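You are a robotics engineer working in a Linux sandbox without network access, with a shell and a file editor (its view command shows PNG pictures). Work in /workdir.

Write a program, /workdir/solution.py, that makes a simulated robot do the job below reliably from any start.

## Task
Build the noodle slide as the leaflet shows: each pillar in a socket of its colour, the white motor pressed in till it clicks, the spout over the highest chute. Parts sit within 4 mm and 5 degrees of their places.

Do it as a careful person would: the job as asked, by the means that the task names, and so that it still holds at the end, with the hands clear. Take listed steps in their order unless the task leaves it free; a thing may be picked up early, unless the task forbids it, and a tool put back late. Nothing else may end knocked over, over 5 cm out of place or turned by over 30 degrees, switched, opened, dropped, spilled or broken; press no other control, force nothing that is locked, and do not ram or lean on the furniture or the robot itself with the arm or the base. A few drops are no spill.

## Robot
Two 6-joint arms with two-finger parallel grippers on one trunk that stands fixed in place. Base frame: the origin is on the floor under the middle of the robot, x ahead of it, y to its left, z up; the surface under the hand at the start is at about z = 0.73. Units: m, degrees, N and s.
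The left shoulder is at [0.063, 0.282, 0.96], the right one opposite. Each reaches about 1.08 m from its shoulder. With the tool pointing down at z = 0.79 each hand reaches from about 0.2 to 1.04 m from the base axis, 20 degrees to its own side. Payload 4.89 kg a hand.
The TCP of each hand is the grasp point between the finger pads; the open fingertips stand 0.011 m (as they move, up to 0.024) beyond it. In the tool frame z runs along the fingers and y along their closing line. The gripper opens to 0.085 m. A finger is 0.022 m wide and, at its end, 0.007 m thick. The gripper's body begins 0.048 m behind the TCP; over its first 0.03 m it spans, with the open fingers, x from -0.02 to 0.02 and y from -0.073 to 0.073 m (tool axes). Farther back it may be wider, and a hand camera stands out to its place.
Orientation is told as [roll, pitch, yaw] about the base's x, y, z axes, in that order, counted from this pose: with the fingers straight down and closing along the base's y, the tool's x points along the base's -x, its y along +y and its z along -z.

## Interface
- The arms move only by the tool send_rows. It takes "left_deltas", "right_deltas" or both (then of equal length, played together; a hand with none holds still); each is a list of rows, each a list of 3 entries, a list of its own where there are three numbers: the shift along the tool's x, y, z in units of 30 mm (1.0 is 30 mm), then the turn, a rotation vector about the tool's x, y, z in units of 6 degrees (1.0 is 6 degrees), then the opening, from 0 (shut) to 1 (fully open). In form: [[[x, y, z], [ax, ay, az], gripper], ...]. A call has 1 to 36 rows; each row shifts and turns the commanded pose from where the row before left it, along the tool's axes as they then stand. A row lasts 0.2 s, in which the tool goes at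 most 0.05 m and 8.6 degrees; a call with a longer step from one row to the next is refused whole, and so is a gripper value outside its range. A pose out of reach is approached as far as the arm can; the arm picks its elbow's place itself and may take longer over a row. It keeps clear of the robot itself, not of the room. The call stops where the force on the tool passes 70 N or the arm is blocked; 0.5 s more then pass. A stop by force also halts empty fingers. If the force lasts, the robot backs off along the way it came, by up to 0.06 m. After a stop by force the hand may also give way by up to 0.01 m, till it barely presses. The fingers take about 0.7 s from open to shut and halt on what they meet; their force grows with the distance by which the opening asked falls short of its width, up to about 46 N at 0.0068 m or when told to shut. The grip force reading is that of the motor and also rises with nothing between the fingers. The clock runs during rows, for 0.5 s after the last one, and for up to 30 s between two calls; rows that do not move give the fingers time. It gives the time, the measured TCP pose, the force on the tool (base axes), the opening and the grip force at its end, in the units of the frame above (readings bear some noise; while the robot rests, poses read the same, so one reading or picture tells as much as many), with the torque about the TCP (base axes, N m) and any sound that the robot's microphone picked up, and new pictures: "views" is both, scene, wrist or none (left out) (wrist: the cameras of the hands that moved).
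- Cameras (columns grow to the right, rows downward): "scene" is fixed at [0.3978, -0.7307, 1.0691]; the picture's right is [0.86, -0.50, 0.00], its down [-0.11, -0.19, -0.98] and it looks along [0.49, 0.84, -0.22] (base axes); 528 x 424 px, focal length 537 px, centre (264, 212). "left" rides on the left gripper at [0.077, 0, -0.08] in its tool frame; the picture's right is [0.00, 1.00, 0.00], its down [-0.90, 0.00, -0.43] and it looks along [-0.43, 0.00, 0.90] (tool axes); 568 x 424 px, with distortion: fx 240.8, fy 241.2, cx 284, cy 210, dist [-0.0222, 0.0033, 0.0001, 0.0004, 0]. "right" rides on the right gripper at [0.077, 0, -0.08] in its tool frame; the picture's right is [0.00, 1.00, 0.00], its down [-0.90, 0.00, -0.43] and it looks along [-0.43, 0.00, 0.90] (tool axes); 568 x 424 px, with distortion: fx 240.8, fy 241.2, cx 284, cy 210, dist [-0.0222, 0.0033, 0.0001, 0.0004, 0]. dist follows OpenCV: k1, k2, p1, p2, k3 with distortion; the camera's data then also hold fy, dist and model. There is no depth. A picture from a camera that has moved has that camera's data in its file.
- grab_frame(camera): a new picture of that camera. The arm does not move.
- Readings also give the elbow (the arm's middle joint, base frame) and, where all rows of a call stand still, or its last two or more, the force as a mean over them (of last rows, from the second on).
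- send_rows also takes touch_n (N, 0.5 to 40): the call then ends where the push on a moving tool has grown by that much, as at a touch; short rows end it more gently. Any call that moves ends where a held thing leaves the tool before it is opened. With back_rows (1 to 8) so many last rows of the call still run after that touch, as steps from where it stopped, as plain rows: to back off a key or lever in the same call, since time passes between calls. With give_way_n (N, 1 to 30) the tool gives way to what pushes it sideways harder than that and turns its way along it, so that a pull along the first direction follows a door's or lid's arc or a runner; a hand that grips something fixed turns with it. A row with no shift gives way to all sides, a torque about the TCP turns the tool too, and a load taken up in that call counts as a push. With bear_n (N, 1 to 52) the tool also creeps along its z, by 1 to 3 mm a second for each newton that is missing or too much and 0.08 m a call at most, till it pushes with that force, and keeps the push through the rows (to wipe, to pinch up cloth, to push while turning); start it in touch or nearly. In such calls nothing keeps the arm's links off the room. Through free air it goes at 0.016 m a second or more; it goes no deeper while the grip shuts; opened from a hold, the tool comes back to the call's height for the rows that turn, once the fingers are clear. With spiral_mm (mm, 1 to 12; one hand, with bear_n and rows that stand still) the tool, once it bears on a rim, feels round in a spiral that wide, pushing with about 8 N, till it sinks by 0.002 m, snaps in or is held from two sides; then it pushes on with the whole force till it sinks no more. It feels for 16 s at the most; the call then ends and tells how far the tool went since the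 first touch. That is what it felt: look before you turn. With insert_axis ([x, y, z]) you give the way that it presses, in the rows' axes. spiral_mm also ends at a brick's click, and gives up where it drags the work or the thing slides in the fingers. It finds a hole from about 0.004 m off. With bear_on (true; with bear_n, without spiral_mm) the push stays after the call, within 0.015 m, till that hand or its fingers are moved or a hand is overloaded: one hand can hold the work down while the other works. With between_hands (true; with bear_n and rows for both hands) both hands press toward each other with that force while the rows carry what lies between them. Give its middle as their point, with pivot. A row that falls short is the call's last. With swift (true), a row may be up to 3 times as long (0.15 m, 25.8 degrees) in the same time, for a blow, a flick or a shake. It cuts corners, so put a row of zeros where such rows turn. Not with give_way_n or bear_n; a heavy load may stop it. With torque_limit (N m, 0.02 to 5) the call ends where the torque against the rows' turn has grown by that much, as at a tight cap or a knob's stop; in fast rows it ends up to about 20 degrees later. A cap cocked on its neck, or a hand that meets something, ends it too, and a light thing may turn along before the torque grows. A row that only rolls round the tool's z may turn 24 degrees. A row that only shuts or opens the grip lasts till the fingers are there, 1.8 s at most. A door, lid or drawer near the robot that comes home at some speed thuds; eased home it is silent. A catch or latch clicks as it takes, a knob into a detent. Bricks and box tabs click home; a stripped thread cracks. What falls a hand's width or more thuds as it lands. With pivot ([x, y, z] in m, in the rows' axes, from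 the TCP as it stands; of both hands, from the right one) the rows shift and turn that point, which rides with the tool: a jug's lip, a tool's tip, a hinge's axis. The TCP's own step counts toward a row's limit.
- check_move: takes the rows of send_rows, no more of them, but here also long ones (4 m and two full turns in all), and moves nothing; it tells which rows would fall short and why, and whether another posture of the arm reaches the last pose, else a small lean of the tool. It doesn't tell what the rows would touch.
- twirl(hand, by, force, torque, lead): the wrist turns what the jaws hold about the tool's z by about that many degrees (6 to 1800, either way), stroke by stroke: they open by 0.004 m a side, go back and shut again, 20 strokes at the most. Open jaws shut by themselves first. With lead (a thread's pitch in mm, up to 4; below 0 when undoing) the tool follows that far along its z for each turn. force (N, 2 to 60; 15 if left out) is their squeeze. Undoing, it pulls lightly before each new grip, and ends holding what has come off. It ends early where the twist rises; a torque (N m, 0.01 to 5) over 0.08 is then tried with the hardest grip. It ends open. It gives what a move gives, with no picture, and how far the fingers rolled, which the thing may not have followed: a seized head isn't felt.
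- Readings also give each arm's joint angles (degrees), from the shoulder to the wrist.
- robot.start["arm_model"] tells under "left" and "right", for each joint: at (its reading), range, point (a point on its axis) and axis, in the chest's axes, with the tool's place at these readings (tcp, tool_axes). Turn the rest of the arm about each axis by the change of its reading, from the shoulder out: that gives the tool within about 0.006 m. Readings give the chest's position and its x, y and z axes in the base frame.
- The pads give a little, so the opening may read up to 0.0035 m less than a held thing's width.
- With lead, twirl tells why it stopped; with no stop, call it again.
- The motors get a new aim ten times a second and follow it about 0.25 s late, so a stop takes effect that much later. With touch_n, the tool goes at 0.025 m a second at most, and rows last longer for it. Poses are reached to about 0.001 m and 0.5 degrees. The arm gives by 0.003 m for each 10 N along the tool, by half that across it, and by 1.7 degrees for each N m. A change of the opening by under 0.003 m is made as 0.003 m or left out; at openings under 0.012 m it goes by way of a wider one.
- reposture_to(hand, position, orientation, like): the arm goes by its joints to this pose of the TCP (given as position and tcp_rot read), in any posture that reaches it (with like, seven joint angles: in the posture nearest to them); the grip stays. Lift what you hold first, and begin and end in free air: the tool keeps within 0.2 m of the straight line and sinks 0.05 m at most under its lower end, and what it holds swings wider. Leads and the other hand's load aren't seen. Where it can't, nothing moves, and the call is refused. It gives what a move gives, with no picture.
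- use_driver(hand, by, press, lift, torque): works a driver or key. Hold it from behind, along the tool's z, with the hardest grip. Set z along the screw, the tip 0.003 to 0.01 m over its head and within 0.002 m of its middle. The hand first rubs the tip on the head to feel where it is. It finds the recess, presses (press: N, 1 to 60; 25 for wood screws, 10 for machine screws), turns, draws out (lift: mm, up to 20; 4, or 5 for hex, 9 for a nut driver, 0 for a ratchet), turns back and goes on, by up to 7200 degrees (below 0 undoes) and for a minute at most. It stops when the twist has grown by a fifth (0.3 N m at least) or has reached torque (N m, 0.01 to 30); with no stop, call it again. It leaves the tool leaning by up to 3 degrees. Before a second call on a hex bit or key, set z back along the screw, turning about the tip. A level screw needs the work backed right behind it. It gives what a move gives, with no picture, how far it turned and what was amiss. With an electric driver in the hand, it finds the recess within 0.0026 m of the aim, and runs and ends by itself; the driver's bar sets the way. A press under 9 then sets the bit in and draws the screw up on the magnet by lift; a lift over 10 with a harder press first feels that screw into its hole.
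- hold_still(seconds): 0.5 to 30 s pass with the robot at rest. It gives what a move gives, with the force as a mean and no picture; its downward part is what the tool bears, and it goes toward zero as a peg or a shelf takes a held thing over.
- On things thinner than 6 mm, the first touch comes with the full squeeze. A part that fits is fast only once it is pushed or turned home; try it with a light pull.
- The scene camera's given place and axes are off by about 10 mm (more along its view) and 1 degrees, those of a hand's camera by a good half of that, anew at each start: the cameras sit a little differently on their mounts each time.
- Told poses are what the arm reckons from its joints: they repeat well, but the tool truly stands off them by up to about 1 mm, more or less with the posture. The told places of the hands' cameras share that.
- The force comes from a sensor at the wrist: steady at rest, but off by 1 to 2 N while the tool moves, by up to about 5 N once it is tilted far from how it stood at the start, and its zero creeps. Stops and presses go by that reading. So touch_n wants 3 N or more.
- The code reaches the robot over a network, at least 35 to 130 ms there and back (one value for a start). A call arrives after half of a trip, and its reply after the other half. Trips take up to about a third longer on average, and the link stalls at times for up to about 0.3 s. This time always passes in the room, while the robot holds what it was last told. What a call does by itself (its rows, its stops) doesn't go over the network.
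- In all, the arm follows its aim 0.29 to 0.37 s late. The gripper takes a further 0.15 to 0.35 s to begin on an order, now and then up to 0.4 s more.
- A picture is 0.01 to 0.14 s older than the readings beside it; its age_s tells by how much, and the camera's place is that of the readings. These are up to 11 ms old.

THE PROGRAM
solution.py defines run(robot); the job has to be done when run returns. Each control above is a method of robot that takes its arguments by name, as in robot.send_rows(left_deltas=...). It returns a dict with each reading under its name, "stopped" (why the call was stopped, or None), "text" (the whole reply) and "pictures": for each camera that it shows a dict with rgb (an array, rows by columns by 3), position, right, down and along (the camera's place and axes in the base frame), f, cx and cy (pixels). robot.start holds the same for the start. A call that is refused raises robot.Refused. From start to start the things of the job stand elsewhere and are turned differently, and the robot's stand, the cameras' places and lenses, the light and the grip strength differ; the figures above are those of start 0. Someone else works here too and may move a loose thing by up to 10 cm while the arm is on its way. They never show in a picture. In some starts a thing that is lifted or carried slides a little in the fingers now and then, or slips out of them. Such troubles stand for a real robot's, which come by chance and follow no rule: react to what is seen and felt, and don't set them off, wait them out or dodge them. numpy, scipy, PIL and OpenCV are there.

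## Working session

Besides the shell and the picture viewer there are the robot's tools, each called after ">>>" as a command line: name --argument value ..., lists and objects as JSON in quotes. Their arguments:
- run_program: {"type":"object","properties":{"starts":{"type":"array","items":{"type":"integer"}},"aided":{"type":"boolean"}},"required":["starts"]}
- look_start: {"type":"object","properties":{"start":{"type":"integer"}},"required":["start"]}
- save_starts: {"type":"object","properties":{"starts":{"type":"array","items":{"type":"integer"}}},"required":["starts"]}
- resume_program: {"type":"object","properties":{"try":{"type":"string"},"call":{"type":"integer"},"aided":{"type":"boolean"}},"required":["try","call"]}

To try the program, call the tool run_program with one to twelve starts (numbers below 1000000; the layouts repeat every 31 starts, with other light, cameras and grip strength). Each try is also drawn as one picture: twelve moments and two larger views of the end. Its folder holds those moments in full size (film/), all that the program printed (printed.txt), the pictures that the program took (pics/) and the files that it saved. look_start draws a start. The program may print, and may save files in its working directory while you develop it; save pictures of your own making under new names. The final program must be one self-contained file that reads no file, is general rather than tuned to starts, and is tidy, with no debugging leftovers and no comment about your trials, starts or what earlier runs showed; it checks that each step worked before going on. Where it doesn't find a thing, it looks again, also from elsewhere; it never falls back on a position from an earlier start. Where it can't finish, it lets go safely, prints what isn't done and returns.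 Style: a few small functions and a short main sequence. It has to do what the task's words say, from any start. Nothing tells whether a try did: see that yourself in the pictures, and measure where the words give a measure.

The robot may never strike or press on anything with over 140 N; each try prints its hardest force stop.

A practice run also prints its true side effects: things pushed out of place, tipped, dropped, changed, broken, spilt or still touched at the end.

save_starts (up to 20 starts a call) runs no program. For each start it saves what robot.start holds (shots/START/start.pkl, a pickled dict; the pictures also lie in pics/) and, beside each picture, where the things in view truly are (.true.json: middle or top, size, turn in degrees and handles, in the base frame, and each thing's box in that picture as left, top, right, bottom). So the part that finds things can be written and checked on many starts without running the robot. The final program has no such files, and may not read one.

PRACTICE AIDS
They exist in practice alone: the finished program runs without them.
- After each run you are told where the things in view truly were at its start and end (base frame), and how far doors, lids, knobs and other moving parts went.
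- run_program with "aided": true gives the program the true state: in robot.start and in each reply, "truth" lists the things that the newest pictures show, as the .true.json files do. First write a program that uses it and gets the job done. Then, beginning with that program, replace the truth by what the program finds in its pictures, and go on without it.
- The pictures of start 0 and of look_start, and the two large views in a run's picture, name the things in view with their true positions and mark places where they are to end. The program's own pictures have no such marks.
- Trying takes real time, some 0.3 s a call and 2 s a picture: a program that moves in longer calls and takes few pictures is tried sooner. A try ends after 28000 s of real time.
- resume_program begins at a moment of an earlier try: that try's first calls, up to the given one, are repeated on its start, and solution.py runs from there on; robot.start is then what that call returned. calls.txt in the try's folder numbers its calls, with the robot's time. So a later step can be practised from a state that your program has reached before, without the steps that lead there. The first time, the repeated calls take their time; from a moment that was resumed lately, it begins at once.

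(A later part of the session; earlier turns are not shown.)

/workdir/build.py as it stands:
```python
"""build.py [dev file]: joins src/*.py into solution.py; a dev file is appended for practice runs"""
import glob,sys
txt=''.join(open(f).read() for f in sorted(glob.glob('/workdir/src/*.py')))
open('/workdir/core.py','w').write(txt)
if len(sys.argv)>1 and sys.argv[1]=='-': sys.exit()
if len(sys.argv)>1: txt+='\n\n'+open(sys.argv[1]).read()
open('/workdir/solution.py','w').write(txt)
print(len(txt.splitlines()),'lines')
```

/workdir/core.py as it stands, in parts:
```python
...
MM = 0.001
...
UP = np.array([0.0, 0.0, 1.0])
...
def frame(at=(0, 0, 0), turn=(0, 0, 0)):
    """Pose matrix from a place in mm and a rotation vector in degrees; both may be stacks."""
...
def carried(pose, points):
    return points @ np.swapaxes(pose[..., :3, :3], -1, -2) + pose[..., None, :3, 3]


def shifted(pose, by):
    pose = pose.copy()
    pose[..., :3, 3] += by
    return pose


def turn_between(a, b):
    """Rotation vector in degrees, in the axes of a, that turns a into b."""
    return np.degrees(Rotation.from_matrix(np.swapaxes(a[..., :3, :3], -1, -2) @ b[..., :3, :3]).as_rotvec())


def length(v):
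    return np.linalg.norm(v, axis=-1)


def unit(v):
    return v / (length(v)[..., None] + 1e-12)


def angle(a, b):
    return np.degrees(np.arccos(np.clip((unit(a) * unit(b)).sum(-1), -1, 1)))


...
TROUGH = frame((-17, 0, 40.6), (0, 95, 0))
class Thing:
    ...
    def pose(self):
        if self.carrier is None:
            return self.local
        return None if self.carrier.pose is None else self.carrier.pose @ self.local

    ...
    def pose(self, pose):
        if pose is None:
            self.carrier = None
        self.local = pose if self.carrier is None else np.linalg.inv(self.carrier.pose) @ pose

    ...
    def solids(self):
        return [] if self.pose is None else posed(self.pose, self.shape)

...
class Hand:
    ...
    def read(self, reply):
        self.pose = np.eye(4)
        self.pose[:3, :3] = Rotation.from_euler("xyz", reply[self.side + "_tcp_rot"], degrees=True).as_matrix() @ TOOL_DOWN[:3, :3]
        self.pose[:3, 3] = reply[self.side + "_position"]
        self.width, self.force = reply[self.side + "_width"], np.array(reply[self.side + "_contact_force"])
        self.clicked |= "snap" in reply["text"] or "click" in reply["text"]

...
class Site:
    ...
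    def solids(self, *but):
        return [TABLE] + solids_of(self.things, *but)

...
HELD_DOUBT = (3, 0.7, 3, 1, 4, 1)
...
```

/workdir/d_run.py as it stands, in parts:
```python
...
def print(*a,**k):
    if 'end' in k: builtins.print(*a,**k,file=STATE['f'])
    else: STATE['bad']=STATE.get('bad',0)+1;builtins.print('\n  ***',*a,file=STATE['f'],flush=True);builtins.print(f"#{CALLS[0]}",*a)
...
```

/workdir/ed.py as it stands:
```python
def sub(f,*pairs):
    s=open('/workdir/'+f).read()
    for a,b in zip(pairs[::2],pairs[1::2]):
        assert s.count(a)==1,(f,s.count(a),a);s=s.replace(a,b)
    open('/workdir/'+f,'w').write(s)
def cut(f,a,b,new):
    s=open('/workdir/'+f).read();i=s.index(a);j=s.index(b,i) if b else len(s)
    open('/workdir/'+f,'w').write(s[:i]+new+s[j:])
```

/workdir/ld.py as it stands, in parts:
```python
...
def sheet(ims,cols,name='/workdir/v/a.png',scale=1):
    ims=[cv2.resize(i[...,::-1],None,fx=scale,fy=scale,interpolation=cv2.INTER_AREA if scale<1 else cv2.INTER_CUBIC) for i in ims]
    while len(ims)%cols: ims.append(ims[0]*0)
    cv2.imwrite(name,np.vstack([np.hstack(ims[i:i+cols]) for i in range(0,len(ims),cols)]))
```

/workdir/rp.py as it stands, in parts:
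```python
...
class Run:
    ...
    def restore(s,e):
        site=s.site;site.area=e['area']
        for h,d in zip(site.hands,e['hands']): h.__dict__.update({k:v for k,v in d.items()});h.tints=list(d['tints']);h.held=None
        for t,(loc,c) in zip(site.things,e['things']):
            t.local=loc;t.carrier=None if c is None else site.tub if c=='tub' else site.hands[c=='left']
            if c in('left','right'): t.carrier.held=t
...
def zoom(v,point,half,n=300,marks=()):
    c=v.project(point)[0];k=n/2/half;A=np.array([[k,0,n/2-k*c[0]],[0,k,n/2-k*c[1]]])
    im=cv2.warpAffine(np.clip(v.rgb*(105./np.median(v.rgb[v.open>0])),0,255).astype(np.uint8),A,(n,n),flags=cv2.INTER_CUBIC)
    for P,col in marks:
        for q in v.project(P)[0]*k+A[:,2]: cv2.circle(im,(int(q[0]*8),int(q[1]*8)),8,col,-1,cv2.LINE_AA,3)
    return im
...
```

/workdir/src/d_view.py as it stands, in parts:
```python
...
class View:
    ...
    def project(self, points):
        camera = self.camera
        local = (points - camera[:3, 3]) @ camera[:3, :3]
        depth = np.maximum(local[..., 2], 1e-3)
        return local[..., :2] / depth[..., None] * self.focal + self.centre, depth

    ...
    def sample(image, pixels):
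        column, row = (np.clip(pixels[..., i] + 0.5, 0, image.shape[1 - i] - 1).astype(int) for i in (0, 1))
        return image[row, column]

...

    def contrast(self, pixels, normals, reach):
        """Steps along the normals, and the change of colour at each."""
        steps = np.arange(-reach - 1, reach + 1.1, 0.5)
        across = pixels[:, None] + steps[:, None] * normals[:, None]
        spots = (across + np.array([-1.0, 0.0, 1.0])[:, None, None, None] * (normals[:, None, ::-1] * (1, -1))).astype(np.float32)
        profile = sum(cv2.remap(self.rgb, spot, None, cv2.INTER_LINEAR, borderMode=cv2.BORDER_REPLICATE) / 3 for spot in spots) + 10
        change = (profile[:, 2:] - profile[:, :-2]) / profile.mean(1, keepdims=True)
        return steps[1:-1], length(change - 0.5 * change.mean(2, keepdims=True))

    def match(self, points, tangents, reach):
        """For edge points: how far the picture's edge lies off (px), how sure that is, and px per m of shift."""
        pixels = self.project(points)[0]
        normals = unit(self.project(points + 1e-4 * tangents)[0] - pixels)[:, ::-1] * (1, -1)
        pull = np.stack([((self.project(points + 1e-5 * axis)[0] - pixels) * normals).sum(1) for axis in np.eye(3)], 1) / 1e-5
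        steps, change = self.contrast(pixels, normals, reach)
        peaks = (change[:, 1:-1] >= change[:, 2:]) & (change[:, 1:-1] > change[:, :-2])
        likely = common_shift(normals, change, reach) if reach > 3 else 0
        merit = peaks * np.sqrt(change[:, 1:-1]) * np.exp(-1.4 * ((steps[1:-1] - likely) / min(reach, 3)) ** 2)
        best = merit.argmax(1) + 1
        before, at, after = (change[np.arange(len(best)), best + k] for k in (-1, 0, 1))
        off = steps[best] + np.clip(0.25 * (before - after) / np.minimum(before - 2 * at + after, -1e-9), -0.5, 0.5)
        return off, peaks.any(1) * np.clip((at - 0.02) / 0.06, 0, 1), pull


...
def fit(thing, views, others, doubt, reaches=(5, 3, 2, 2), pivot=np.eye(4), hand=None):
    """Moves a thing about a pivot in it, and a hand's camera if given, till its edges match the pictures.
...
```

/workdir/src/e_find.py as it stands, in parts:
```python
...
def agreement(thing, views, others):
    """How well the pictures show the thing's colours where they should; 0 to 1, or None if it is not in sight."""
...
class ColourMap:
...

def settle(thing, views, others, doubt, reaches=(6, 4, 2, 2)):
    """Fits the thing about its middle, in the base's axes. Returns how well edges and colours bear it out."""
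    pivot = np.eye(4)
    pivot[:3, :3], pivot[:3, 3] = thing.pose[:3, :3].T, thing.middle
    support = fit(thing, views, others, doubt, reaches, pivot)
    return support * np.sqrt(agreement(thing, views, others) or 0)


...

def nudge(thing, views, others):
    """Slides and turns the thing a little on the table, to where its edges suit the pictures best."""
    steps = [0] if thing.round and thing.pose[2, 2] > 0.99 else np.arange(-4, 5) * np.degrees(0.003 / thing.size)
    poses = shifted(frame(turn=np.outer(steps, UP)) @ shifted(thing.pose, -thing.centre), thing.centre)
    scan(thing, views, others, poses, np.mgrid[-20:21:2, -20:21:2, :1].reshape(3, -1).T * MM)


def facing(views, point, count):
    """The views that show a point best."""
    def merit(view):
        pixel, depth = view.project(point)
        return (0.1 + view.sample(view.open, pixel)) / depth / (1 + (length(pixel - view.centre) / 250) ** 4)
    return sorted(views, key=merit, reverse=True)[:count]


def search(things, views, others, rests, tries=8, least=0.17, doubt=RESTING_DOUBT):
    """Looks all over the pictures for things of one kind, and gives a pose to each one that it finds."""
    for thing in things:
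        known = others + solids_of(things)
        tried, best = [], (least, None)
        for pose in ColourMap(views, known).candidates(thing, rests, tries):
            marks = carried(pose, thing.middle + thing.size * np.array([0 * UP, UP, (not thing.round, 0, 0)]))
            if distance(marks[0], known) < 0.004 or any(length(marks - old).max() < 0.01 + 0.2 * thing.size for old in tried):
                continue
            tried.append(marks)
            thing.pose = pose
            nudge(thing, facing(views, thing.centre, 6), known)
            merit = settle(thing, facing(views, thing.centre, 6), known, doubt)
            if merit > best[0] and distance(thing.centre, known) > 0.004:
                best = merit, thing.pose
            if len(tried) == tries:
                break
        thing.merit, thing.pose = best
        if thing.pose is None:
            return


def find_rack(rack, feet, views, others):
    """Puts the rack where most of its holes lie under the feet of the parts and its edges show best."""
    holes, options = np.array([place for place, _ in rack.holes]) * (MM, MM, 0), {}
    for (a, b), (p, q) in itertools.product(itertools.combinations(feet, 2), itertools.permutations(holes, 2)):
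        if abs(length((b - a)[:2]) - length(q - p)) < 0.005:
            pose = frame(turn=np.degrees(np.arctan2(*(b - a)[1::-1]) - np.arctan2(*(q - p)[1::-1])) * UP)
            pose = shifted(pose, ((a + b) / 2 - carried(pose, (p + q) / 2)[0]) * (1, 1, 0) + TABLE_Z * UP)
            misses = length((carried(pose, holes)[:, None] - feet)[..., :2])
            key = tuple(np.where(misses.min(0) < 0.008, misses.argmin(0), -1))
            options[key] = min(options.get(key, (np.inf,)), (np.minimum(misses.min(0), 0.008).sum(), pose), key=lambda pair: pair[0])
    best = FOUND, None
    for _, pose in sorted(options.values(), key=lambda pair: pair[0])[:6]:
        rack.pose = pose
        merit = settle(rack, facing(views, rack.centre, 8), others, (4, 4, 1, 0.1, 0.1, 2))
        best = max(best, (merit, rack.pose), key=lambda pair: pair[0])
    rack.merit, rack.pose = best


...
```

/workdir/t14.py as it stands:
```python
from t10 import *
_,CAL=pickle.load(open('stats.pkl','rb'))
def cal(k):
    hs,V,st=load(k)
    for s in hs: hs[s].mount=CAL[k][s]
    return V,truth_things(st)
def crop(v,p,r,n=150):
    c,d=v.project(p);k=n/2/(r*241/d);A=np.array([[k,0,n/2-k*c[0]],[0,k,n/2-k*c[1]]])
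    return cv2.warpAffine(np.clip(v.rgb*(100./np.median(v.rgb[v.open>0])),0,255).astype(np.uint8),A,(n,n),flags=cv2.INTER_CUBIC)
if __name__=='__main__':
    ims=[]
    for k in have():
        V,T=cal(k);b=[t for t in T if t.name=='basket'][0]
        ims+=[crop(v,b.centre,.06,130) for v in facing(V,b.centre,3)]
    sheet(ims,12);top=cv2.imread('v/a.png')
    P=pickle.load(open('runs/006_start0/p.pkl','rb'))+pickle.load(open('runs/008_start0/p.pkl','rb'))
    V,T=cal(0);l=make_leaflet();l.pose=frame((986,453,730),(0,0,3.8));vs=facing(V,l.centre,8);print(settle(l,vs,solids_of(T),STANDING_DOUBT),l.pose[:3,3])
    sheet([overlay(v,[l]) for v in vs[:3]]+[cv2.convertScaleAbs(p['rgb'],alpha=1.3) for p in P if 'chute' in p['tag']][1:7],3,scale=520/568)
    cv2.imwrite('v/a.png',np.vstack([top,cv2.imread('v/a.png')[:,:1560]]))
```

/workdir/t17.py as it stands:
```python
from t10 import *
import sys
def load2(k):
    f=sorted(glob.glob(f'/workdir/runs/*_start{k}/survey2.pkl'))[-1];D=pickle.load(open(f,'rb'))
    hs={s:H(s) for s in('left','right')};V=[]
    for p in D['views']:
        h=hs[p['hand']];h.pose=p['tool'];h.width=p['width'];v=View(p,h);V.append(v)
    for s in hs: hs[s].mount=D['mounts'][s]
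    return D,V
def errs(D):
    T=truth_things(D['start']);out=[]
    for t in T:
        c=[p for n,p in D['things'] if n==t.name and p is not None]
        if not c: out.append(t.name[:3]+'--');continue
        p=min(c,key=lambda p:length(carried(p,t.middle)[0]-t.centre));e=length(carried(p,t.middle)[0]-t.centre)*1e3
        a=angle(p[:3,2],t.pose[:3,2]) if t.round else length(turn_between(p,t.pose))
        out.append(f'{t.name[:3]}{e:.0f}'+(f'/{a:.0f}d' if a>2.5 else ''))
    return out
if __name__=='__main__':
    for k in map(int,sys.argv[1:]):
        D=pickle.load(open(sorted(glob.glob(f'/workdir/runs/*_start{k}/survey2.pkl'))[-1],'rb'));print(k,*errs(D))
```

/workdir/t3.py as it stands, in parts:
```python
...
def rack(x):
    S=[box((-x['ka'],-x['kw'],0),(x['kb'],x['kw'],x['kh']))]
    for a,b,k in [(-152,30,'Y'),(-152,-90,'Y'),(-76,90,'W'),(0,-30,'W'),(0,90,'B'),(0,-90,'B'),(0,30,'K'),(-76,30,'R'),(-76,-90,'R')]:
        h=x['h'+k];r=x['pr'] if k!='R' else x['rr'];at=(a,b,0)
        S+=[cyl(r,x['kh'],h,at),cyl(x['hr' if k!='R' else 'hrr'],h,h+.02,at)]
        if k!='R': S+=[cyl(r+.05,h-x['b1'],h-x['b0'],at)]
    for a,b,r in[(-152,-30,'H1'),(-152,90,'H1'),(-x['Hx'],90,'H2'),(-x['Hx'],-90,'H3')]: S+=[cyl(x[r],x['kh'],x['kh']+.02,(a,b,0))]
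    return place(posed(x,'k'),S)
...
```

```bash
cd /workdir; cat runs/014_start14/log.txt | cut -c1-420 | head -70; echo; cat t19.py
```

```text
tub64 lea57 bla31 blu48 blu42 whi41 whi43 yel48 yel40 dis53 red50 red35 chu46 chu46 chu43 chu41 ris45 ris34 mot45 bas54 spo41 pil74 chu62 
#41 100s basket l0/1 [608.7 304.2 750.4]  ght#45:43/0.7/0d f6:0.7 ght#48:40/0.1/0d f30:0.7 hold#53:64/0.6/0.1d w57.2 
    put hold#55:73/0.0/0.1d tub:61/1.1 f5:5.0 tub:68/0.3 ted#61:51/0.7/1d miss0.7/0.7 
#61 152s motor l7/8 [589.  381.9 754.7]  ght#64:49/0.9/0d f6:0.4 ght#68:48/0.4/0d f30:0.7 hold#73:45/0.7/-0.2d w44.5 
    put hold#75:48/1.5/1.2d tub:55/0.6 f14:4.1 tub:63/0.6 ted#84:53/0.4/1d miss0.4/0.5 f10:5.4 <#88 heard: snap > bear30 [ 0.1  0.2 -1.1] F [-6.1  3.8 30.1] 
#93 209s red pillar r30/30 [992.6 -49.4 755.7]  ght#97:53/0.6/0d f6:0.9 ght#100:52/0.9/0d f30:1.1 
  TRUTH#105 red [994. -48. 776.] tilt4 off [-1.6  0.2 13.4] hold#105:34/1.4/-0.8d w22.0 
    put 
  TRUTH#107 red [710. 111. 789.] tilt6 off [-0.  -0.4 11.6] hold#107:40/1.7/0.6d tub:53/0.4 f14:18.1 f20:18.0 f28:14.0 hold#117:41/2.8/1.8d tub:52/0.1 
  TRUTH#120 red [715. 115. 788.] tilt0 off [-4.9 -1.8  7.3] hold#120:49/2.6/3.0d tub:51/0.2 
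  TRUTH#123 red [715. 114. 789.] tilt3 off [-4.5 -1.9  5.9] hold#123:48/1.7/0.8d tub:53/0.2 f14:29.2 
  !#126 stopped in row 10 (right hand): it sank and bears again, or is held from two sides; the commanded pose is now the measured one F [-0.2 -0.2  0. ] w 22.0 bear12 [ -1.4   0.1 -22.1] F [-0.2 -0.2  0. ] f20:6.9 tub:55/0.7 ted#134:54/0.9/0d miss0.9/0.4 
#134 296s red pillar r7/7 [ 836.  -442.4  754.9]  ght#136:51/0.7/0d f6:1.2 ght#140:55/0.3/0d f30:0.5 hold#145:63/1.1/-0.4d w23.9 
    put hold#147:62/0.1/0.3d tub:61/0.7 f14:4.8 tub:62/0.3 ted#156:43/1.3/1d miss1.3/0.7 
#156 341s chute l0/1 [914.6 433.1 767.9]  ght#160:36/0.8/0d f6:0.6 ght#163:32/0.3/0d f30:0.3 hold#168:52/0.3/0.1d w42.0 
    put hold#170:49/0.6/0.0d tub:61/0.9 f14:4.9 tub:68/0.4 ted#177:39/0.7/0d miss0.7/0.3 
#177 386s yellow pillar r0/1 [ 744.2 -340.6  783.1]  ght#180:52/1.1/0d f6:0.3 ght#184:57/0.3/0d f30:0.2 hold#189:66/0.7/0.0d w23.9 
    put hold#191:68/1.2/-0.3d tub:65/0.7 f14:6.4 tub:69/0.1 ted#197:47/1.4/0d miss1.4/0.3 
#197 427s yellow pillar r1/1 [ 739.8 -220.3  783.3]  ght#199:49/0.5/0d f6:0.2 ght#203:55/0.2/0d f30:0.4 hold#206:60/2.3/1.5d w23.9 
    put hold#208:67/0.9/-1.7d tub:69/0.3 hold#211:67/0.1/0.0d tub:67/0.2 f14:7.4 f20:7.5 f28:7.4 tub:72/0.4 ted#226:51/1.8/1d miss1.8/0.5 
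#226 475s chute l0/1 [846.4 416.6 767.9]  ght#229:44/1.9/1d f6:0.7 ght#233:34/0.1/0d f30:0.3 hold#238:51/1.2/-0.5d w42.0 
    put hold#240:47/0.2/-0.1d tub:72/0.2 f14:6.2 tub:75/0.0 ted#249:45/0.4/1d miss0.4/0.6 
#249 522s white pillar r7/7 [ 893.8 -274.7  806.6]  ght#252:51/0.6/0d f6:1.0 ght#256:47/0.1/0d f30:0.7 hold#261:70/0.6/0.0d w23.9 
    put hold#263:62/1.1/-0.3d tub:68/0.9 f14:7.1 f20:7.0 f28:7.0 tub:74/0.2 ted#281:35/1.3/1d miss1.3/0.7 
#281 582s white pillar r0/1 [ 813.2 -157.1  807. ]  ght#283:51/0.3/0d f6:0.3 ght#286:51/0.2/0d f30:0.4 hold#290:69/0.5/-0.3d w23.6 
    put hold#292:71/0.4/-0.0d tub:72/0.3 f14:7.2 f20:7.2 f28:7.2 tub:74/0.3 ted#308:50/2.2/1d miss2.2/0.8 
#308 627s chute l15/15 [778.9 400.1 767.9]  ght#311:44/0.6/0d f6:0.6 ght#315:44/0.4/0d f30:0.2 hold#320:76/0.3/-0.1d w41.6 
    put hold#322:74/0.1/-0.0d tub:68/0.9 f14:6.8 tub:71/1.1 ted#331:50/2.2/1d miss2.2/0.7 
#331 671s blue pillar r7/8 [ 896.8 -334.6  829.9]  ght#334:53/0.6/0d f6:0.4 ght#338:55/0.5/0d f30:0.2 
  TRUTH#343 blue [ 896. -334.  854.] tilt0 off [ 0.  -0.1 10.5] hold#343:50/3.3/1.0d w23.9 
    put 
  TRUTH#345 blue [837.   1. 862.] tilt2 off [-0.2 -1.3  7.2] hold#345:48/5.0/2.5d tub:63/0.9 
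  TRUTH#348 blue [837.  10. 862.] tilt4 off [ 1.2 -8.8  2.3] hold#348:46/0.5/0.2d tub:64/0.2 f14:28.5 bear12 [-1.2  0.6 -1.2] F [ 1.9 -1.9  7.8] 
  TRUTH#356 blue [834.   9. 868.] tilt3 off [ 0.8 -7.9  0.1] hold#356:50/1.4/0.4d tub:66/0.2 hold#358:45/0.1/0.3d tub:62/0.2 f14:28.5 bear12 [-0.7  0.  -0.3] F [ 1.4 -2.3  8.7] 
  TRUTH#367 blue [836.   8. 868.] tilt4 off [ 0.9 -8.   1.2] hold#367:47/0.5/-0.1d tub:60/0.1 f14:28.3 bear12 [ 5.3 -2.7 -0.3] F [-1.   0.5  7.4] 
  *** blue pillar: it does not go in; trying again

    put hold#377:48/0.3/-0.2d tub:65/0.3 f14:27.9 bear12 [-1.3 -0.4  0.1] F [ 1.  -1.1  7.5] hold#385:50/0.2/-0.1d tub:66/0.2 f14:27.8 bear12 [-0.4  0.5  0. ] F [ 1.  -0.9  8.2] hold#393:50/0.8/0.4d tub:66/0.3 f14:28.2 bear12 [-1.5 -5.7 -0.2] F [ 2.3 -0.9  6.7] 
  *** blue pillar: it does not go in; trying again

    put hold#403:47/0.2/-1.2d tub:62/0.0 f14:28.5 bear12 [-0.8  1.7 -0.2] F [ 0.7 -2.   7.5] hold#411:50/0.1/-0.3d tub:66/0.3 f14:28.3 bear12 [-0.2  0.2  0. ] F [ 1.2 -1.3  8.8] hold#419:50/0.2/1.1d tub:68/0.4 f14:28.1 bear12 [-1.8 -5.1 -0.4] F [ 2.  -1.2  7.5] 
  *** blue pillar: it does not go in; trying again

    put hold#428:46/0.3/-1.5d tub:65/0.3 hold#431:49/0.3/-0.6d tub:67/0.3 f14:28.0 bear12 [-1.   2.7  0.2] F [ 1.1 -2.2  7.7] hold#440:51/0.2/0.8d tub:67/0.6 f14:28.2 bear12 [-0.8 -0.7 -0.1] F [ 1.3 -1.7  7.6] hold#449:50/0.3/-0.1d tub:65/0.4 f14:28.2 bear12 [-1.6 -5.  -0.5] F [ 1.  -1.1  8.2] 
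  *** blue pillar: it does not go in; trying again

    put hold#457:49/0.5/-0.7d tub:66/0.4 f14:28.1 bear12 [-1.1  3.   0.2] F [ 0.4 -2.3  9.2] hold#465:49/0.3/-0.4d tub:67/0.2 f14:28.3 bear12 [-0.7 -0.3  0. ] F [ 1.3 -1.3  8. ] hold#473:49/0.4/0.1d tub:66/0.3 f14:28.2 bear12 [ 5.5 -2.1  0.1] F [-1.7  0.8  8.3] 
  *** blue pillar: it does not go in; trying again

    put hold#481:50/0.2/0.4d tub:67/0.4 f14:28.3 bear12 [-1.1  2.2  0.1] F [ 0.2 -2.3  8.8] hold#491:49/0.2/0.2d tub:65/0.2 f14:28.1 bear12 [-0.3 -0.6 -0.2] F [0.4 0.1 8.5] hold#499:52/0.2/0.7d tub:65/0.2 f14:28.1 bear12 [-1.5 -5.1 -0.4] F [ 1.5 -0.6  7.9] 
  *** blue pillar: it does not go in; trying again

    put hold#507:53/0.3/-1.8d tub:66/0.2 hold#510:46/0.0/-0.0d tub:66/0.4 f14:28.0 bear12 [-0.1  2.2  0.2] F [ 1.2 -2.2  7.1] hold#519:51/0.2/0.5d tub:68/0.4 f14:28.0 bear12 [ 0.3 -0.9 -0.1] F [-1.2  0.3  8.5] hold#527:51/0.1/-0.2d tub:67/0.5 f14:27.9 bear12 [ 4.9 -2.3  0.2] F [-1.1  1.   6.7] 
  *** blue pillar: it does not go in; trying again

    put hold#537:51/0.7/0.1d tub:68/0.5 f14:28.3 bear12 [-2.  -0.6  0.1] F [ 1.1 -1.5  7.4] hold#545:50/0.9/1.1d tub:67/0.5 f14:28.0 bear12 [-0.4 -1.2  0.1] F [-0.1  0.5  6.8] hold#552:49/0.3/-0.3d tub:66/0.3 f14:28.2 bear12 [-1.6 -4.8 -0.8] F [ 1.7 -1.3  8.2] 
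  *** blue pillar: it does not go in; trying again

  *** Stopped, as the blue pillar could not be placed. Not built in: blue pillar, blue pillar, chute, riser, riser, spout, black pillar, dish.

  *** enough

  *** cpu 39 real 3267 MB 226

"""offline detection on saved surveys: t19.py k k ... (n prefix = new survey)"""
from t17 import *
from t14 import cal
from mock import Mock
import core
def data(k):
    if glob.glob(f'/workdir/runs/*_start{k}/survey2.pkl'):
        D,V=load2(k);return V[:20],truth_things(D['start']),D['start']
    V,T=cal(k);return V,T,survey(k)['start']
def detect(k):
    V,T,st=data(k);site=Site(Mock(0));site.tub.pose=[t for t in T if t.name=='tub'][0].pose
    t0=time.process_time();site.take_stock(V,site.kit);site.find_racks(V)
    D=dict(start=st,things=[(t.name,t.pose) for t in site.things])
    E=errs(D);bad=[e for e in E if '--' in e or '/' in e and int(e.split('/')[1][:-1])>4 or int(e[3:].split('/')[0])>4]
    print(k,'BAD',bad,*[f"{t.name[:3]}{int(t.merit*100) if t.pose is not None else '--'}" for t in site.things if t.pose is None or t.merit<.33],'cpu',round(time.process_time()-t0),flush=True)
    pickle.dump(D['things'],open(f'v/lay{k}.pkl','wb'))
    return site,V,T
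if __name__=='__main__':
    for k in map(int,sys.argv[1:]): detect(k)
```

View /workdir/start0/pics/000_scene.png

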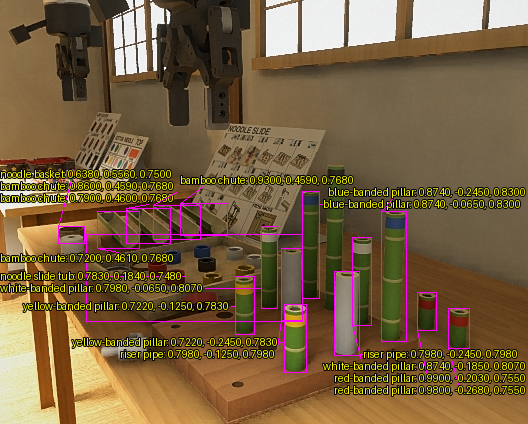

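```bash
cd /workdir; cat > /tmp/e1.py <<'EOF'
from ed import *
sub('src/d_view.py','''    def contrast(self, pixels, normals, reach):''','''    def alignment(self, pose, points, tangents, shifts):
        """For each shift of a pose, the sum of how well the picture's grain runs along the edges that it carries."""
        placed = carried(pose, points)
        along = self.project(carried(pose, points + MM * tangents))[0] - self.project(placed)[0]
        doubled = 2 * np.arctan2(along[:, 1], along[:, 0])
        grain = self.sample(self.grain, self.project(placed + shifts[:, None])[0])
        return -(grain[..., 0] @ np.cos(doubled) + grain[..., 1] @ np.sin(doubled)) / 127

    def contrast(self, pixels, normals, reach):''')
cut('src/e_find.py','def settle(','def nudge(','''def merit(thing, views, others):
    """How well the edges and colours in the pictures bear out the thing's pose; 0 to 1."""
    edges = [view.edges(thing, others + thing.solids) for view in views]
    aligned = sum(view.alignment(thing.pose, *lines, np.zeros((1, 3)))[0] for view, lines in zip(views, edges))
    return max(aligned, 0) / (sum(len(points) for points, _ in edges) + 10) * (agreement(thing, views, others) or 0) ** 0.25


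def settle(thing, views, others, doubt, reaches=(6, 4, 2, 2)):
    """Fits the thing about its middle, in the base's axes. Returns the merit of that."""
    pivot = np.eye(4)
    pivot[:3, :3], pivot[:3, 3] = thing.pose[:3, :3].T, thing.middle
    fit(thing, views, others, doubt, reaches, pivot)
    return merit(thing, views, others)


def scan(thing, views, others, poses, shifts):
    """Moves the thing to that pose, with that shift, at which its edges suit the pictures best."""
    scores = np.zeros((len(poses), len(shifts)))
    for view in views:
        points, tangents = (rows[::len(rows) // 120 + 1] for rows in view.edges(thing, others + thing.solids, anywhere=True))
        scores += [view.alignment(pose, points, tangents, shifts) for pose in poses]
    best, shift = np.unravel_index(scores.argmax(), scores.shape)
    thing.pose = shifted(poses[best], shifts[shift])


''')
s=open('src/e_find.py').read()
s=s.replace('merit = settle(thing','score = settle(thing').replace('if merit > best[0]','if score > best[0]').replace('best = merit, thing.pose','best = score, thing.pose').replace('merit = settle(rack','score = settle(rack').replace('(merit, rack.pose)','(score, rack.pose)').replace('def merit(view):','def clarity(view):').replace('key=merit,','key=clarity,')
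open('src/e_find.py','w').write(s)
sub('src/d_view.py','merit = peaks','worth = peaks','best = merit.argmax','best = worth.argmax')
EOF
PYTHONPATH=. python /tmp/e1.py; python build.py -
cat > t31.py <<'EOF'
from rp import *
def truth_of(R,n,p):
    kind=p.name.split()[0];T=[t for t in R.log[n]['truth'] or [] if kind in t['name']]
    if not T: return None
    t=min(T,key=lambda t:length(np.array(t['centre'])-p.centre));return t
def err(t,p):
    if t is None: return ''
    return f"{((p.centre-t['centre'])*1e3).round(1)} t{angle(p.pose[:3,2],UP):.1f}/{t['tilt']}"
SL=np.mgrid[-24:25:1.5,0:1,-24:25:1.5].reshape(3,-1).T*MM
def wide(p,v,others):
    T=v.tool;scan(p,[v],others,T@frame(turn=np.outer(np.arange(-12,12.1,1),(0,1,0)))@p.local,SL@T[:3,:3].T)
if __name__=='__main__':
  for name,ns in(('14',(105,107,117,120,123,343,345,348,356,367)),('15',(149,152,159))):
    R=Run('014_start'+name);site=R.site
    for n in ns:
        v=R.view(n);p=R.part;t=truth_of(R,n,p);others=site.solids(p);L=p.local
        fit(p,[v],others,HELD_DOUBT,(10,6,3,2,2),np.linalg.inv(p.local));print(n,p.name[:4],'near %.2f'%merit(p,[v],others),err(t,p),end=' | ')
        p.local=L;t0=time.time();wide(p,v,others);print('scan %.2f'%merit(p,[v],others),err(t,p),end=' | ')
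        fit(p,[v],others,HELD_DOUBT,(3,2,2,2),np.linalg.inv(p.local));print('fit %.2f'%merit(p,[v],others),err(t,p),'%.1fs'%(time.time()-t0))
EOF
python t31.py
```

```text
105 red  near 0.16 [-0.5  0.  12.3] t2.0/4 | scan 0.49 [ 7.1  2.5 -4.1] t6.9/4 | fit 0.49 [ 4.9  1.5 -2.9] t6.1/4 0.1s
107 red  near 0.17 [-1.2 -0.9 12.9] t0.8/6 | scan 0.49 [ 6.9  2.5 -5. ] t8.1/6 | fit 0.51 [ 3.6  1.6 -3.3] t8.7/6 0.1s
117 red  near 0.36 [-4.3 -1.9  7.3] t1.7/2 | scan 0.49 [ 4.1  1.6 -2.8] t6.8/2 | fit 0.49 [ 4.1  1.6 -2.6] t3.9/2 0.1s
120 red  near 0.36 [-4.3 -1.6  5.9] t3.1/0 | scan 0.49 [ 4.   1.8 -2.8] t5.9/0 | fit 0.48 [ 4.1  2.1 -2.4] t2.5/0 0.1s
123 red  near 0.42 [-3.3 -1.6  5.2] t0.6/3 | scan 0.49 [ 7.   2.7 -3.3] t1.7/3 | fit 0.49 [ 4.9  2.  -2.2] t0.7/3 0.1s
343 blue near 0.40 [-1.7 -0.2  7.3] t1.1/0 | scan 0.63 [ 1.5 -0.1 -1.4] t0.1/0 | fit 0.65 [ 0.5 -0.2 -0.2] t0.2/0 0.1s
345 blue near 0.43 [ 0.8 -8.3  3.1] t2.0/2 | scan 0.52 [-0.5  1.5  1.2] t2.5/2 | fit 0.51 [-1.1  1.3  1.2] t2.5/2 0.1s
348 blue near 0.43 [ 1.4 -8.7  2. ] t0.4/4 | scan 0.50 [ -0.1   1.2 -15. ] t4.4/4 | fit 0.49 [ -0.4   2.2 -13.5] t2.4/4 0.1s
356 blue near 0.41 [ 0.4 -8.2  1.4] t0.7/3 | scan 0.52 [-0.5  1.2 -9.5] t1.3/3 | fit 0.52 [-1.4  1.2 -9.2] t1.2/3 0.1s
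367 blue near 0.38 [ 0.8 -7.4  1.1] t1.0/4 | scan 0.50 [ -0.6   5.4 -12.4] t0.1/4 | fit 0.49 [ -0.5   1.7 -10.8] t1.4/4 0.1s
149 chut near 0.48 [-7.6 -0.7 -0.3] t2.3/3 | scan 0.47 [-12.2  -0.6   0.4] t3.5/3 | fit 0.47 [-9.6 -0.7  0. ] t2.8/3 0.2s
152 chut near 0.49 [-8.4  0.1  0.4] t0.3/1 | scan 0.37 [ 5.   0.1 -2.2] t0.7/1 | fit 0.36 [ 5.8  0.1 -0.8] t0.4/1 0.2s
159 chut near 0.48 [-9.  -0.3  1.1] t0.5/0 | scan 0.49 [-9.  -0.3  1.1] t0.6/0 | fit 0.48 [-9.  -0.4  1.1] t0.5/0 0.2s
```

```bash
cd /workdir; cat ld.py | tail -15; cat > t32.py <<'EOF'
from t31 import *
ims=[]
for name,n,half in(('14',107,90),('14',348,90),('15',152,210)):
    R=Run('014_start'+name);site=R.site
    v=R.view(n);p=R.part;others=site.solids(p);c=carried(v.tool,np.array([0,0,.01]))[0]
    ims.append(zoom(v,c,half,440))
    wide(p,v,others);fit(p,[v],others,HELD_DOUBT,(3,2,2,2),np.linalg.inv(p.local))
    ims.append(zoom(v,c,half,440,[(pts(v,p,site),(255,0,255))]))
cv2.imwrite('v/a.png',np.vstack([np.hstack(ims[::2]),np.hstack(ims[1::2])])[...,::-1])
EOF
python t32.py
```

```text
import glob,pickle,json,numpy as np,cv2
def survey(k):
    f=sorted(glob.glob(f'/workdir/runs/*_start{k}/survey.pkl'))[-1];return pickle.load(open(f,'rb'))
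def have(): return sorted({int(f.split('_start')[1].split('/')[0]) for f in glob.glob('/workdir/runs/*_start*/survey.pkl')})
def sheet(ims,cols,name='/workdir/v/a.png',scale=1):
    ims=[cv2.resize(i[...,::-1],None,fx=scale,fy=scale,interpolation=cv2.INTER_AREA if scale<1 else cv2.INTER_CUBIC) for i in ims]
    while len(ims)%cols: ims.append(ims[0]*0)
    cv2.imwrite(name,np.vstack([np.hstack(ims[i:i+cols]) for i in range(0,len(ims),cols)]))
```

View /workdir/v/a.png

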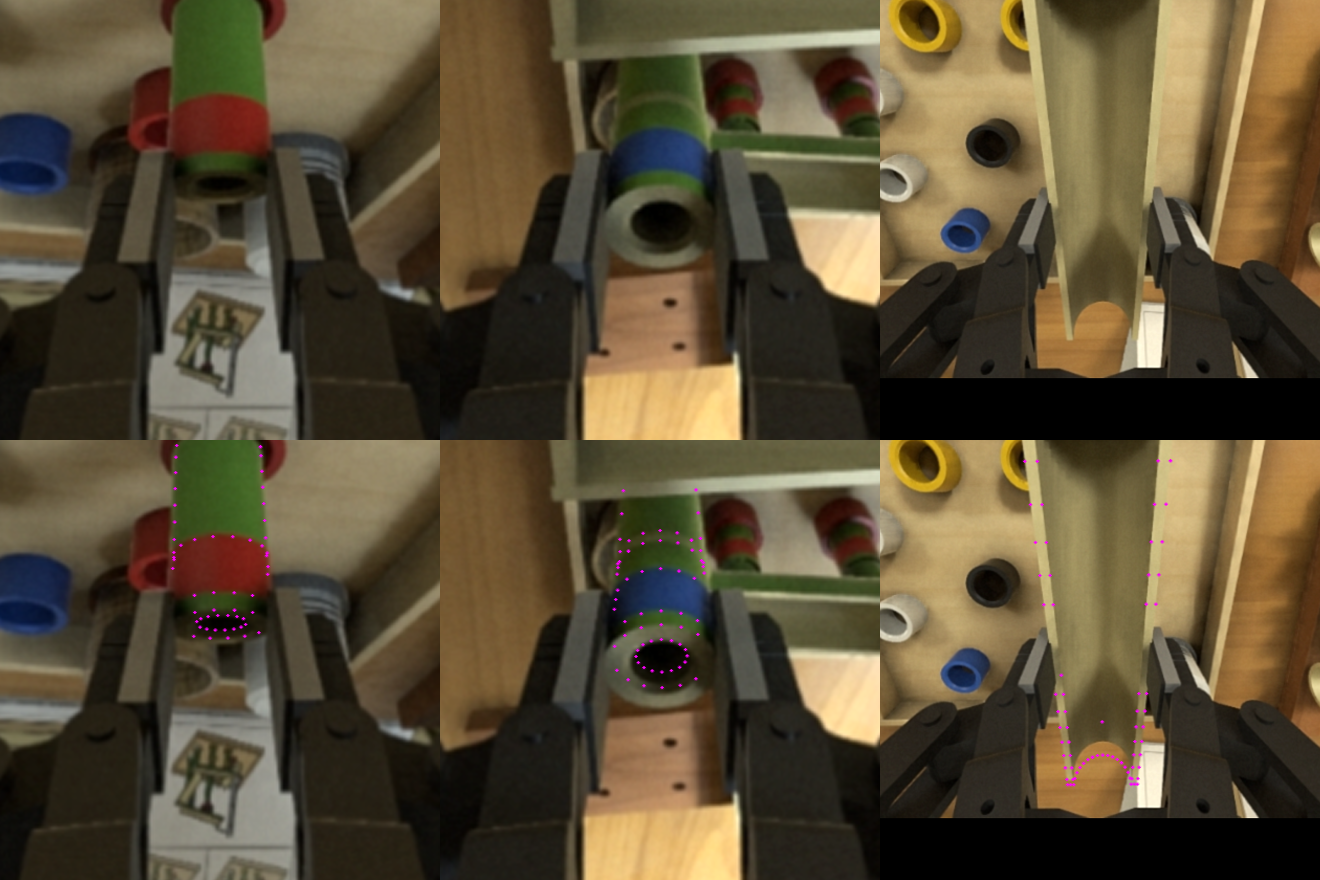

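```bash
cd /workdir; cat > t33.py <<'EOF'
from t31 import *
import os
def cases():
    out=[]
    for name in('0','2','6','11','14','15'):
        R=Run('014_start'+name);site=R.site;ns=sorted(R.log)
        for k,n in enumerate(ns[:-1]):
            e=R.log[n]
            if e['part'] is None or e['things'][e['part']][1] not in('left','right') or e['fn']!='take': continue
            if (name,n) in(('14',105),('14',343),('15',149)): continue
            for m in (n,ns[k+1]):
                if R.log[m]['fn'] in('take','line_up'): out.append((R,name,m,e['things'][e['part']][0]))
    return out
def foot_err(p,L):
    d=[]
    for q in ([0,0,0],) if p.name!='chute' else ([.035,0,0],):
        d=carried(p.local,np.array(q))[0]-carried(L,np.array(q))[0]
    return (d@L[:3,:3])*1e3
def refit(p,v,others):
    wide(p,v,others)
    for _ in range(2): fit(p,[v],others,(10,.7,10,1,10,1),(3,2,2,2),np.linalg.inv(p.local))
if __name__=='__main__':
  rng=np.random.default_rng(0)
  for R,name,n,L in cases():
    if name not in sys.argv[1:]: continue
    v=R.view(n);p=R.part;site=R.site;others=site.solids(p);p.local=L;m0=merit(p,[v],others)
    p.local=frame((rng.uniform(-10,10),0,rng.uniform(-10,10)),(0,rng.uniform(-5,5),0))@L
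    refit(p,v,others);e=foot_err(p,L)
    print(name,n,R.log[n]['fn'][:4],p.name[:5],'lean%.0f'%np.degrees(np.arcsin(L[0,2])),'%.2f %.2f'%(m0,merit(p,[v],others)),e.round(1),turn_between(L,p.local).round(1),'***'*int(length(e[:2])>3))
EOF
python t33.py 6 14
```

```text
6 54 take baske lean0 0.56 0.56 [-0.  -0.3  0.1] [ 0.1  0.1 -0. ] 
6 56 line baske lean0 0.51 0.51 [-0.2 -0.4  0.3] [0.1 0.2 0. ] 
6 74 take motor lean7 0.39 0.54 [-0.7  1.1  2.8] [ 1.2 -3.6 -0.2] 
6 76 line motor lean7 0.37 0.35 [  0.2   1.6 -30.3] [ 3.3 -8.9 -0. ] 
6 103 take red p lean-0 0.34 0.37 [ 3.1 -3.5 -9.8] [2.8 1.6 0.3] ***
6 105 line red p lean-0 0.44 0.26 [ -5.4   5.3 -21.7] [-11.5  -5.    0.1] ***
6 120 take red p lean-0 0.43 0.52 [ 1.1  0.6 -0.4] [-0.7  0.2  0.6] 
6 122 line red p lean-0 0.41 0.25 [ -7.5   2.2 -21.8] [-7.5 -9.7 -0.4] ***
6 148 take chute lean-0 0.13 0.35 [ 1.7 -0.5 -7.4] [-0.8 -0.2  0.1] 
6 150 line chute lean-0 0.10 0.35 [ 1.7 -0.5 -7.4] [-0.7 -0.1  0.1] 
6 172 take yello lean-0 0.56 0.58 [-1.1 -1.2  0.5] [-0.9  0.5  0. ] 
6 174 line yello lean-0 0.49 0.46 [  1.4  -1.6 -13. ] [0.4 4.9 0.3] 
6 190 take yello lean0 0.62 0.61 [-0.6 -0.4  1. ] [ 0. -0.  0.] 
6 192 line yello lean0 0.55 0.61 [ 0.2 -1.  -1.4] [-0.2  0.6 -0.3] 
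6 212 take chute lean0 0.36 0.49 [-0.3 -0.9  0.6] [-0.2 -0.2  0.1] 
6 215 line chute lean0 0.28 0.31 [ 0.  -0.2 -2.6] [0.3 0.2 0.1] 
6 236 take white lean-15 0.46 0.47 [-0.1 -0.7 -1. ] [-0.7 -0.  -0. ] 
6 238 line white lean-15 0.57 0.57 [ 0.6 -0.3 -0.6] [-0.4 -0.2 -0. ] 
6 256 take white lean-0 0.57 0.62 [-0.7 -1.1  0.5] [-0.3  0.1  0. ] 
6 258 line white lean-0 0.59 0.63 [-0.5 -1.2 -0.1] [-0.3  0.2 -0. ] 
6 275 take chute lean-0 0.26 0.39 [ 0.1  0.2 -7. ] [0.4 3.6 0.2] 
6 277 line chute lean-0 0.22 0.31 [ 0.1  0.  -7.6] [0.1 3.8 0.3] 
6 297 take blue  lean0 0.60 0.61 [-2.2  0.1 -9.4] [ 0.7  2.6 -0.2] 
6 299 line blue  lean0 0.46 0.53 [1.8 0.6 0. ] [ 0.3 -0.4 -0. ] 
6 335 take blue  lean-0 0.57 0.61 [ 0.9 -0.7  0.4] [-0.2 -0.4  0. ] 
6 337 line blue  lean-0 0.56 0.60 [ 1.9 -0.3 -1. ] [ 0.1 -0.5 -0. ] 
6 356 take chute lean-0 0.08 0.28 [ 1.4 -0.8 -7.5] [-0.7 -0.1  0.1] 
6 358 line chute lean-0 0.13 0.35 [-1.6 -0.6 -6. ] [-0.7 -0.9  0.1] 
6 378 take riser lean-30 0.64 0.68 [-0.7  0.1  0.7] [ 0.2 -0.4 -0.1] 
6 380 line riser lean-30 0.51 0.57 [-6.1  1.3  2.1] [ 3.1 12.9  0.3] ***
6 401 take riser lean-15 0.42 0.45 [-0.4  0.5  1.5] [0.1 0.9 0.1] 
6 403 line riser lean-15 0.40 0.47 [-0.7  0.9  1.8] [-0.8 -0.1  0. ] 
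6 427 take spout lean0 0.49 0.50 [ 0.4 -0.7  0.1] [-0.8  0.   0.3] 
6 430 line spout lean0 0.44 0.49 [ 0.3 -0.3 -0.3] [-0.2 -0.1  0. ] 
6 446 take spout lean-50 0.28 0.47 [ 1.3  0.2 -0. ] [-0.4 -0.9  0.8] 
6 448 line spout lean-50 0.23 0.38 [1.3 0.7 0.2] [-0.9 -0.7  0.4] 
14 53 take baske lean0 0.39 0.43 [ 0.1 -0.6  0.3] [ 0.  0. -0.] 
14 55 line baske lean0 0.50 0.56 [-0.  -0.6  0.3] [0.  0.2 0. ] 
14 73 take motor lean7 0.52 0.54 [ 0.2 -0.6  0.2] [ 0.1 -0.2  0. ] 
14 75 line motor lean7 0.52 0.41 [ -3.   -1.3 -25.3] [ 1.6 -5.9  0.2] ***
14 145 take red p lean-7 0.56 0.59 [ 1.3  0.1 -0.6] [-0.3 -0.2  0.1] 
14 147 line red p lean-7 0.56 0.23 [ -9.3   0.5 -19.9] [ -5.3 -13.9  -0.3] ***
14 168 take chute lean-0 0.34 0.35 [-1.8 -1.1 -4.1] [-0.4  2.  -0.4] 
14 170 line chute lean-0 0.32 0.36 [-1.5 -0.4 -4.7] [-0.2  2.2 -0. ] 
14 189 take yello lean-0 0.63 0.63 [-0.3 -0.5  0.7] [-0.7 -0.  -0. ] 
14 191 line yello lean-0 0.56 0.57 [-0.5 -0.4  1.5] [-0.6 -0.3  0. ] 
14 206 take yello lean-0 0.39 0.62 [-0.3  0.6 -2.9] [ 0.3 -0.1 -0. ] 
14 208 line yello lean-0 0.35 0.55 [-0.4  0.7 -2.5] [ 0.3 -0.2 -0. ] 
14 238 take chute lean0 0.18 0.20 [-0.  -0.3 -4.7] [-0.3 -0.6  0.1] 
14 240 line chute lean0 0.16 0.22 [ 0.4 -0.8 -7.2] [-0.6 -1.4  0.2] 
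14 261 take white lean-7 0.49 0.50 [ 0.1  0.7 -0.6] [ 0.1  0.2 -0. ] 
14 263 line white lean-7 0.48 0.45 [0.6 0.2 0.8] [ 0.2 -0.3 -0. ] 
14 290 take white lean0 0.59 0.60 [ 0.6 -0.3  0.4] [-0.1 -0.4 -0. ] 
14 292 line white lean0 0.57 0.58 [ 0.9 -0.5  0. ] [-0.2 -0.4 -0. ] 
14 320 take chute lean-15 0.57 0.57 [ 2.3 -0.2  0. ] [-0.2 -0.2  0.1] 
14 322 line chute lean-15 0.50 0.51 [-0.2 -0.  -0.1] [0.1 0.1 0.1] 
```

```bash
cd /workdir; cat > t32.py <<'EOF'
from t33 import *
ims=[]
C={(name,n):(R,L) for R,name,n,L in cases()}
for name,n in(('6',148),('6',356),('14',238)):
    R,L=C[name,n];site=R.site
    v=R.view(n);p=R.part;p.local=L;others=site.solids(p);c=carried(v.tool,np.array([0,0,.01]))[0]
    ims.append(zoom(v,c,210,520,[(pts(v,p,site),(255,0,255))]));print(v.hand.mount[:3,3]*1e3,v.hand.width, L[:3,3]*1e3)
cv2.imwrite('v/a.png',np.hstack(ims)[...,::-1])
EOF
python t32.py
```

```text
[ 75.65  -2.07 -78.12] 0.042 [-13.74  -0.26  48.04]
[ 75.65  -2.07 -78.12] 0.042 [-14.13   0.16  47.84]
[ 76.89   0.4  -92.77] 0.042 [13.72  0.62 47.6 ]
```

View /workdir/v/a.png

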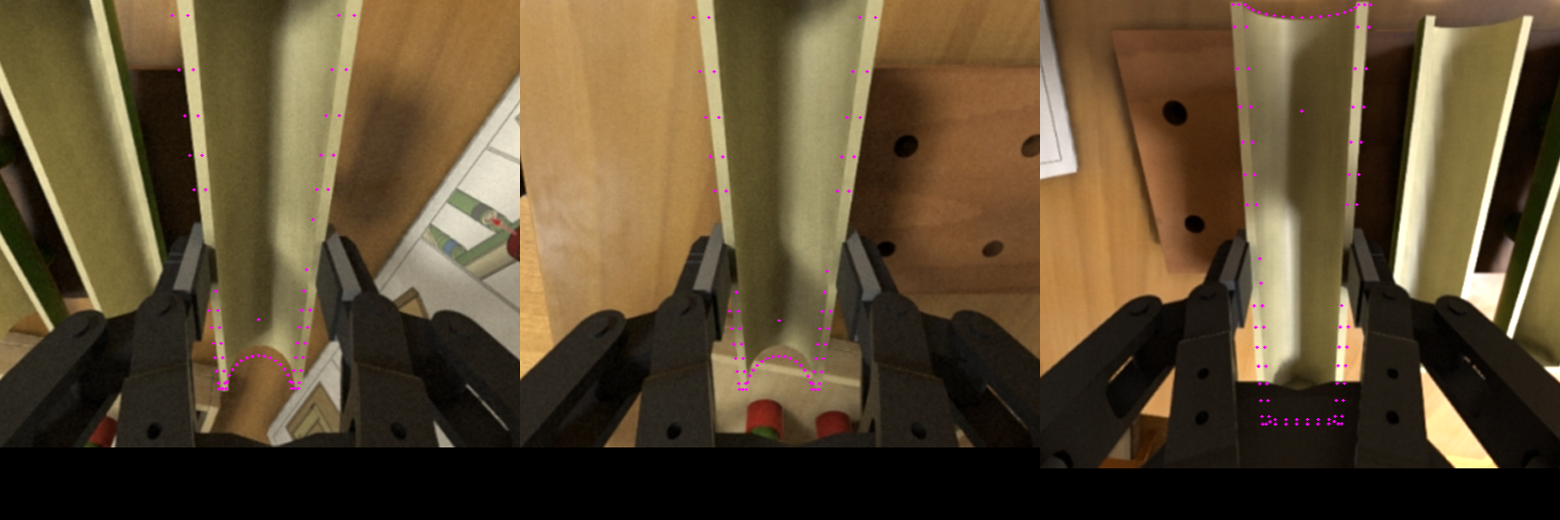

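```bash
cd /workdir; cat > t32.py <<'EOF'
from t33 import *
ims=[]
C={(name,n):(R,L) for R,name,n,L in cases()}
R,L=C['6',148];site=R.site
v=R.view(148);p=R.part;p.local=L
E=lambda p,s:carried(p.pose@TROUGH,np.array([.008,0,s*.095]))[0]
ims.append(zoom(v,E(p,1),50,400,[(pts(v,p,site),(255,0,255))]))
# side views of chutes in the survey / checks
best=[]
for name in('6','14','0'):
  R=C[[k for k in C if k[0]==name][0]][0];site=R.site
  for n in sorted(R.log):
    e=R.log[n]
    if e['part'] is None: continue
    R.restore(e);h=site.hands[e['side']=='left'];cam=h.pose@h.mount
    for i,p in enumerate(site.kit['chute']):
        if p.pose is None or p.carrier in site.hands: continue
        for s in(1,-1):
            q=carried(np.linalg.inv(cam),E(p,s))[0]
            if q[2]>.03 and abs(q[0]/q[2])<1 and -.75<q[1]/q[2]<.1:
                l=carried(np.linalg.inv(p.pose),cam[:3,3])[0]-carried(TROUGH,np.array([0,0,s*.095]))[0]
                best.append((length(q),abs(unit(l)[1]),unit(l)[0]*s,name,n,i,s))
def show(b):
    R=C[[k for k in C if k[0]==b[3]][0]][0];v=R.view(b[4]);p=R.site.kit['chute'][b[5]];print(b)
    ims.append(zoom(v,E(p,b[6]),.04*241/v.project(E(p,b[6]))[1],400,[(pts(v,p,R.site)[::2],(255,0,255))]))
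for s in(1,-1):
    for b in sorted([b for b in best if b[6]==s and b[1]>.7])[:2]: show(b)
    for b in sorted([b for b in best if b[6]==s and b[2]>.6])[:(2 if s==1 else 1)]: show(b)
sheet(ims,4)
EOF
python t32.py
```

```text
(np.float64(0.1562118696405676), np.float64(0.7469016934401801), np.float64(0.19934222911714064), '0', 56, 0, 1)
(np.float64(0.23458978111625484), np.float64(0.7924917009811592), np.float64(0.14244061083114218), '0', 61, 1, 1)
(np.float64(0.23091649619011378), np.float64(0.27973281048318976), np.float64(0.6236890742091578), '6', 150, 3, 1)
(np.float64(0.26609171884523003), np.float64(0.3563356984717789), np.float64(0.7343926229916649), '14', 156, 1, 1)
(np.float64(0.24790580543453566), np.float64(0.83591830617295), np.float64(-0.4571901548461898), '6', 805, 2, -1)
(np.float64(0.24812756333715372), np.float64(0.8318666593577541), np.float64(-0.4611671198049311), '6', 668, 2, -1)
(np.float64(0.18330726663328517), np.float64(0.17167134808589624), np.float64(0.6325722370277022), '6', 247, 1, -1)
```

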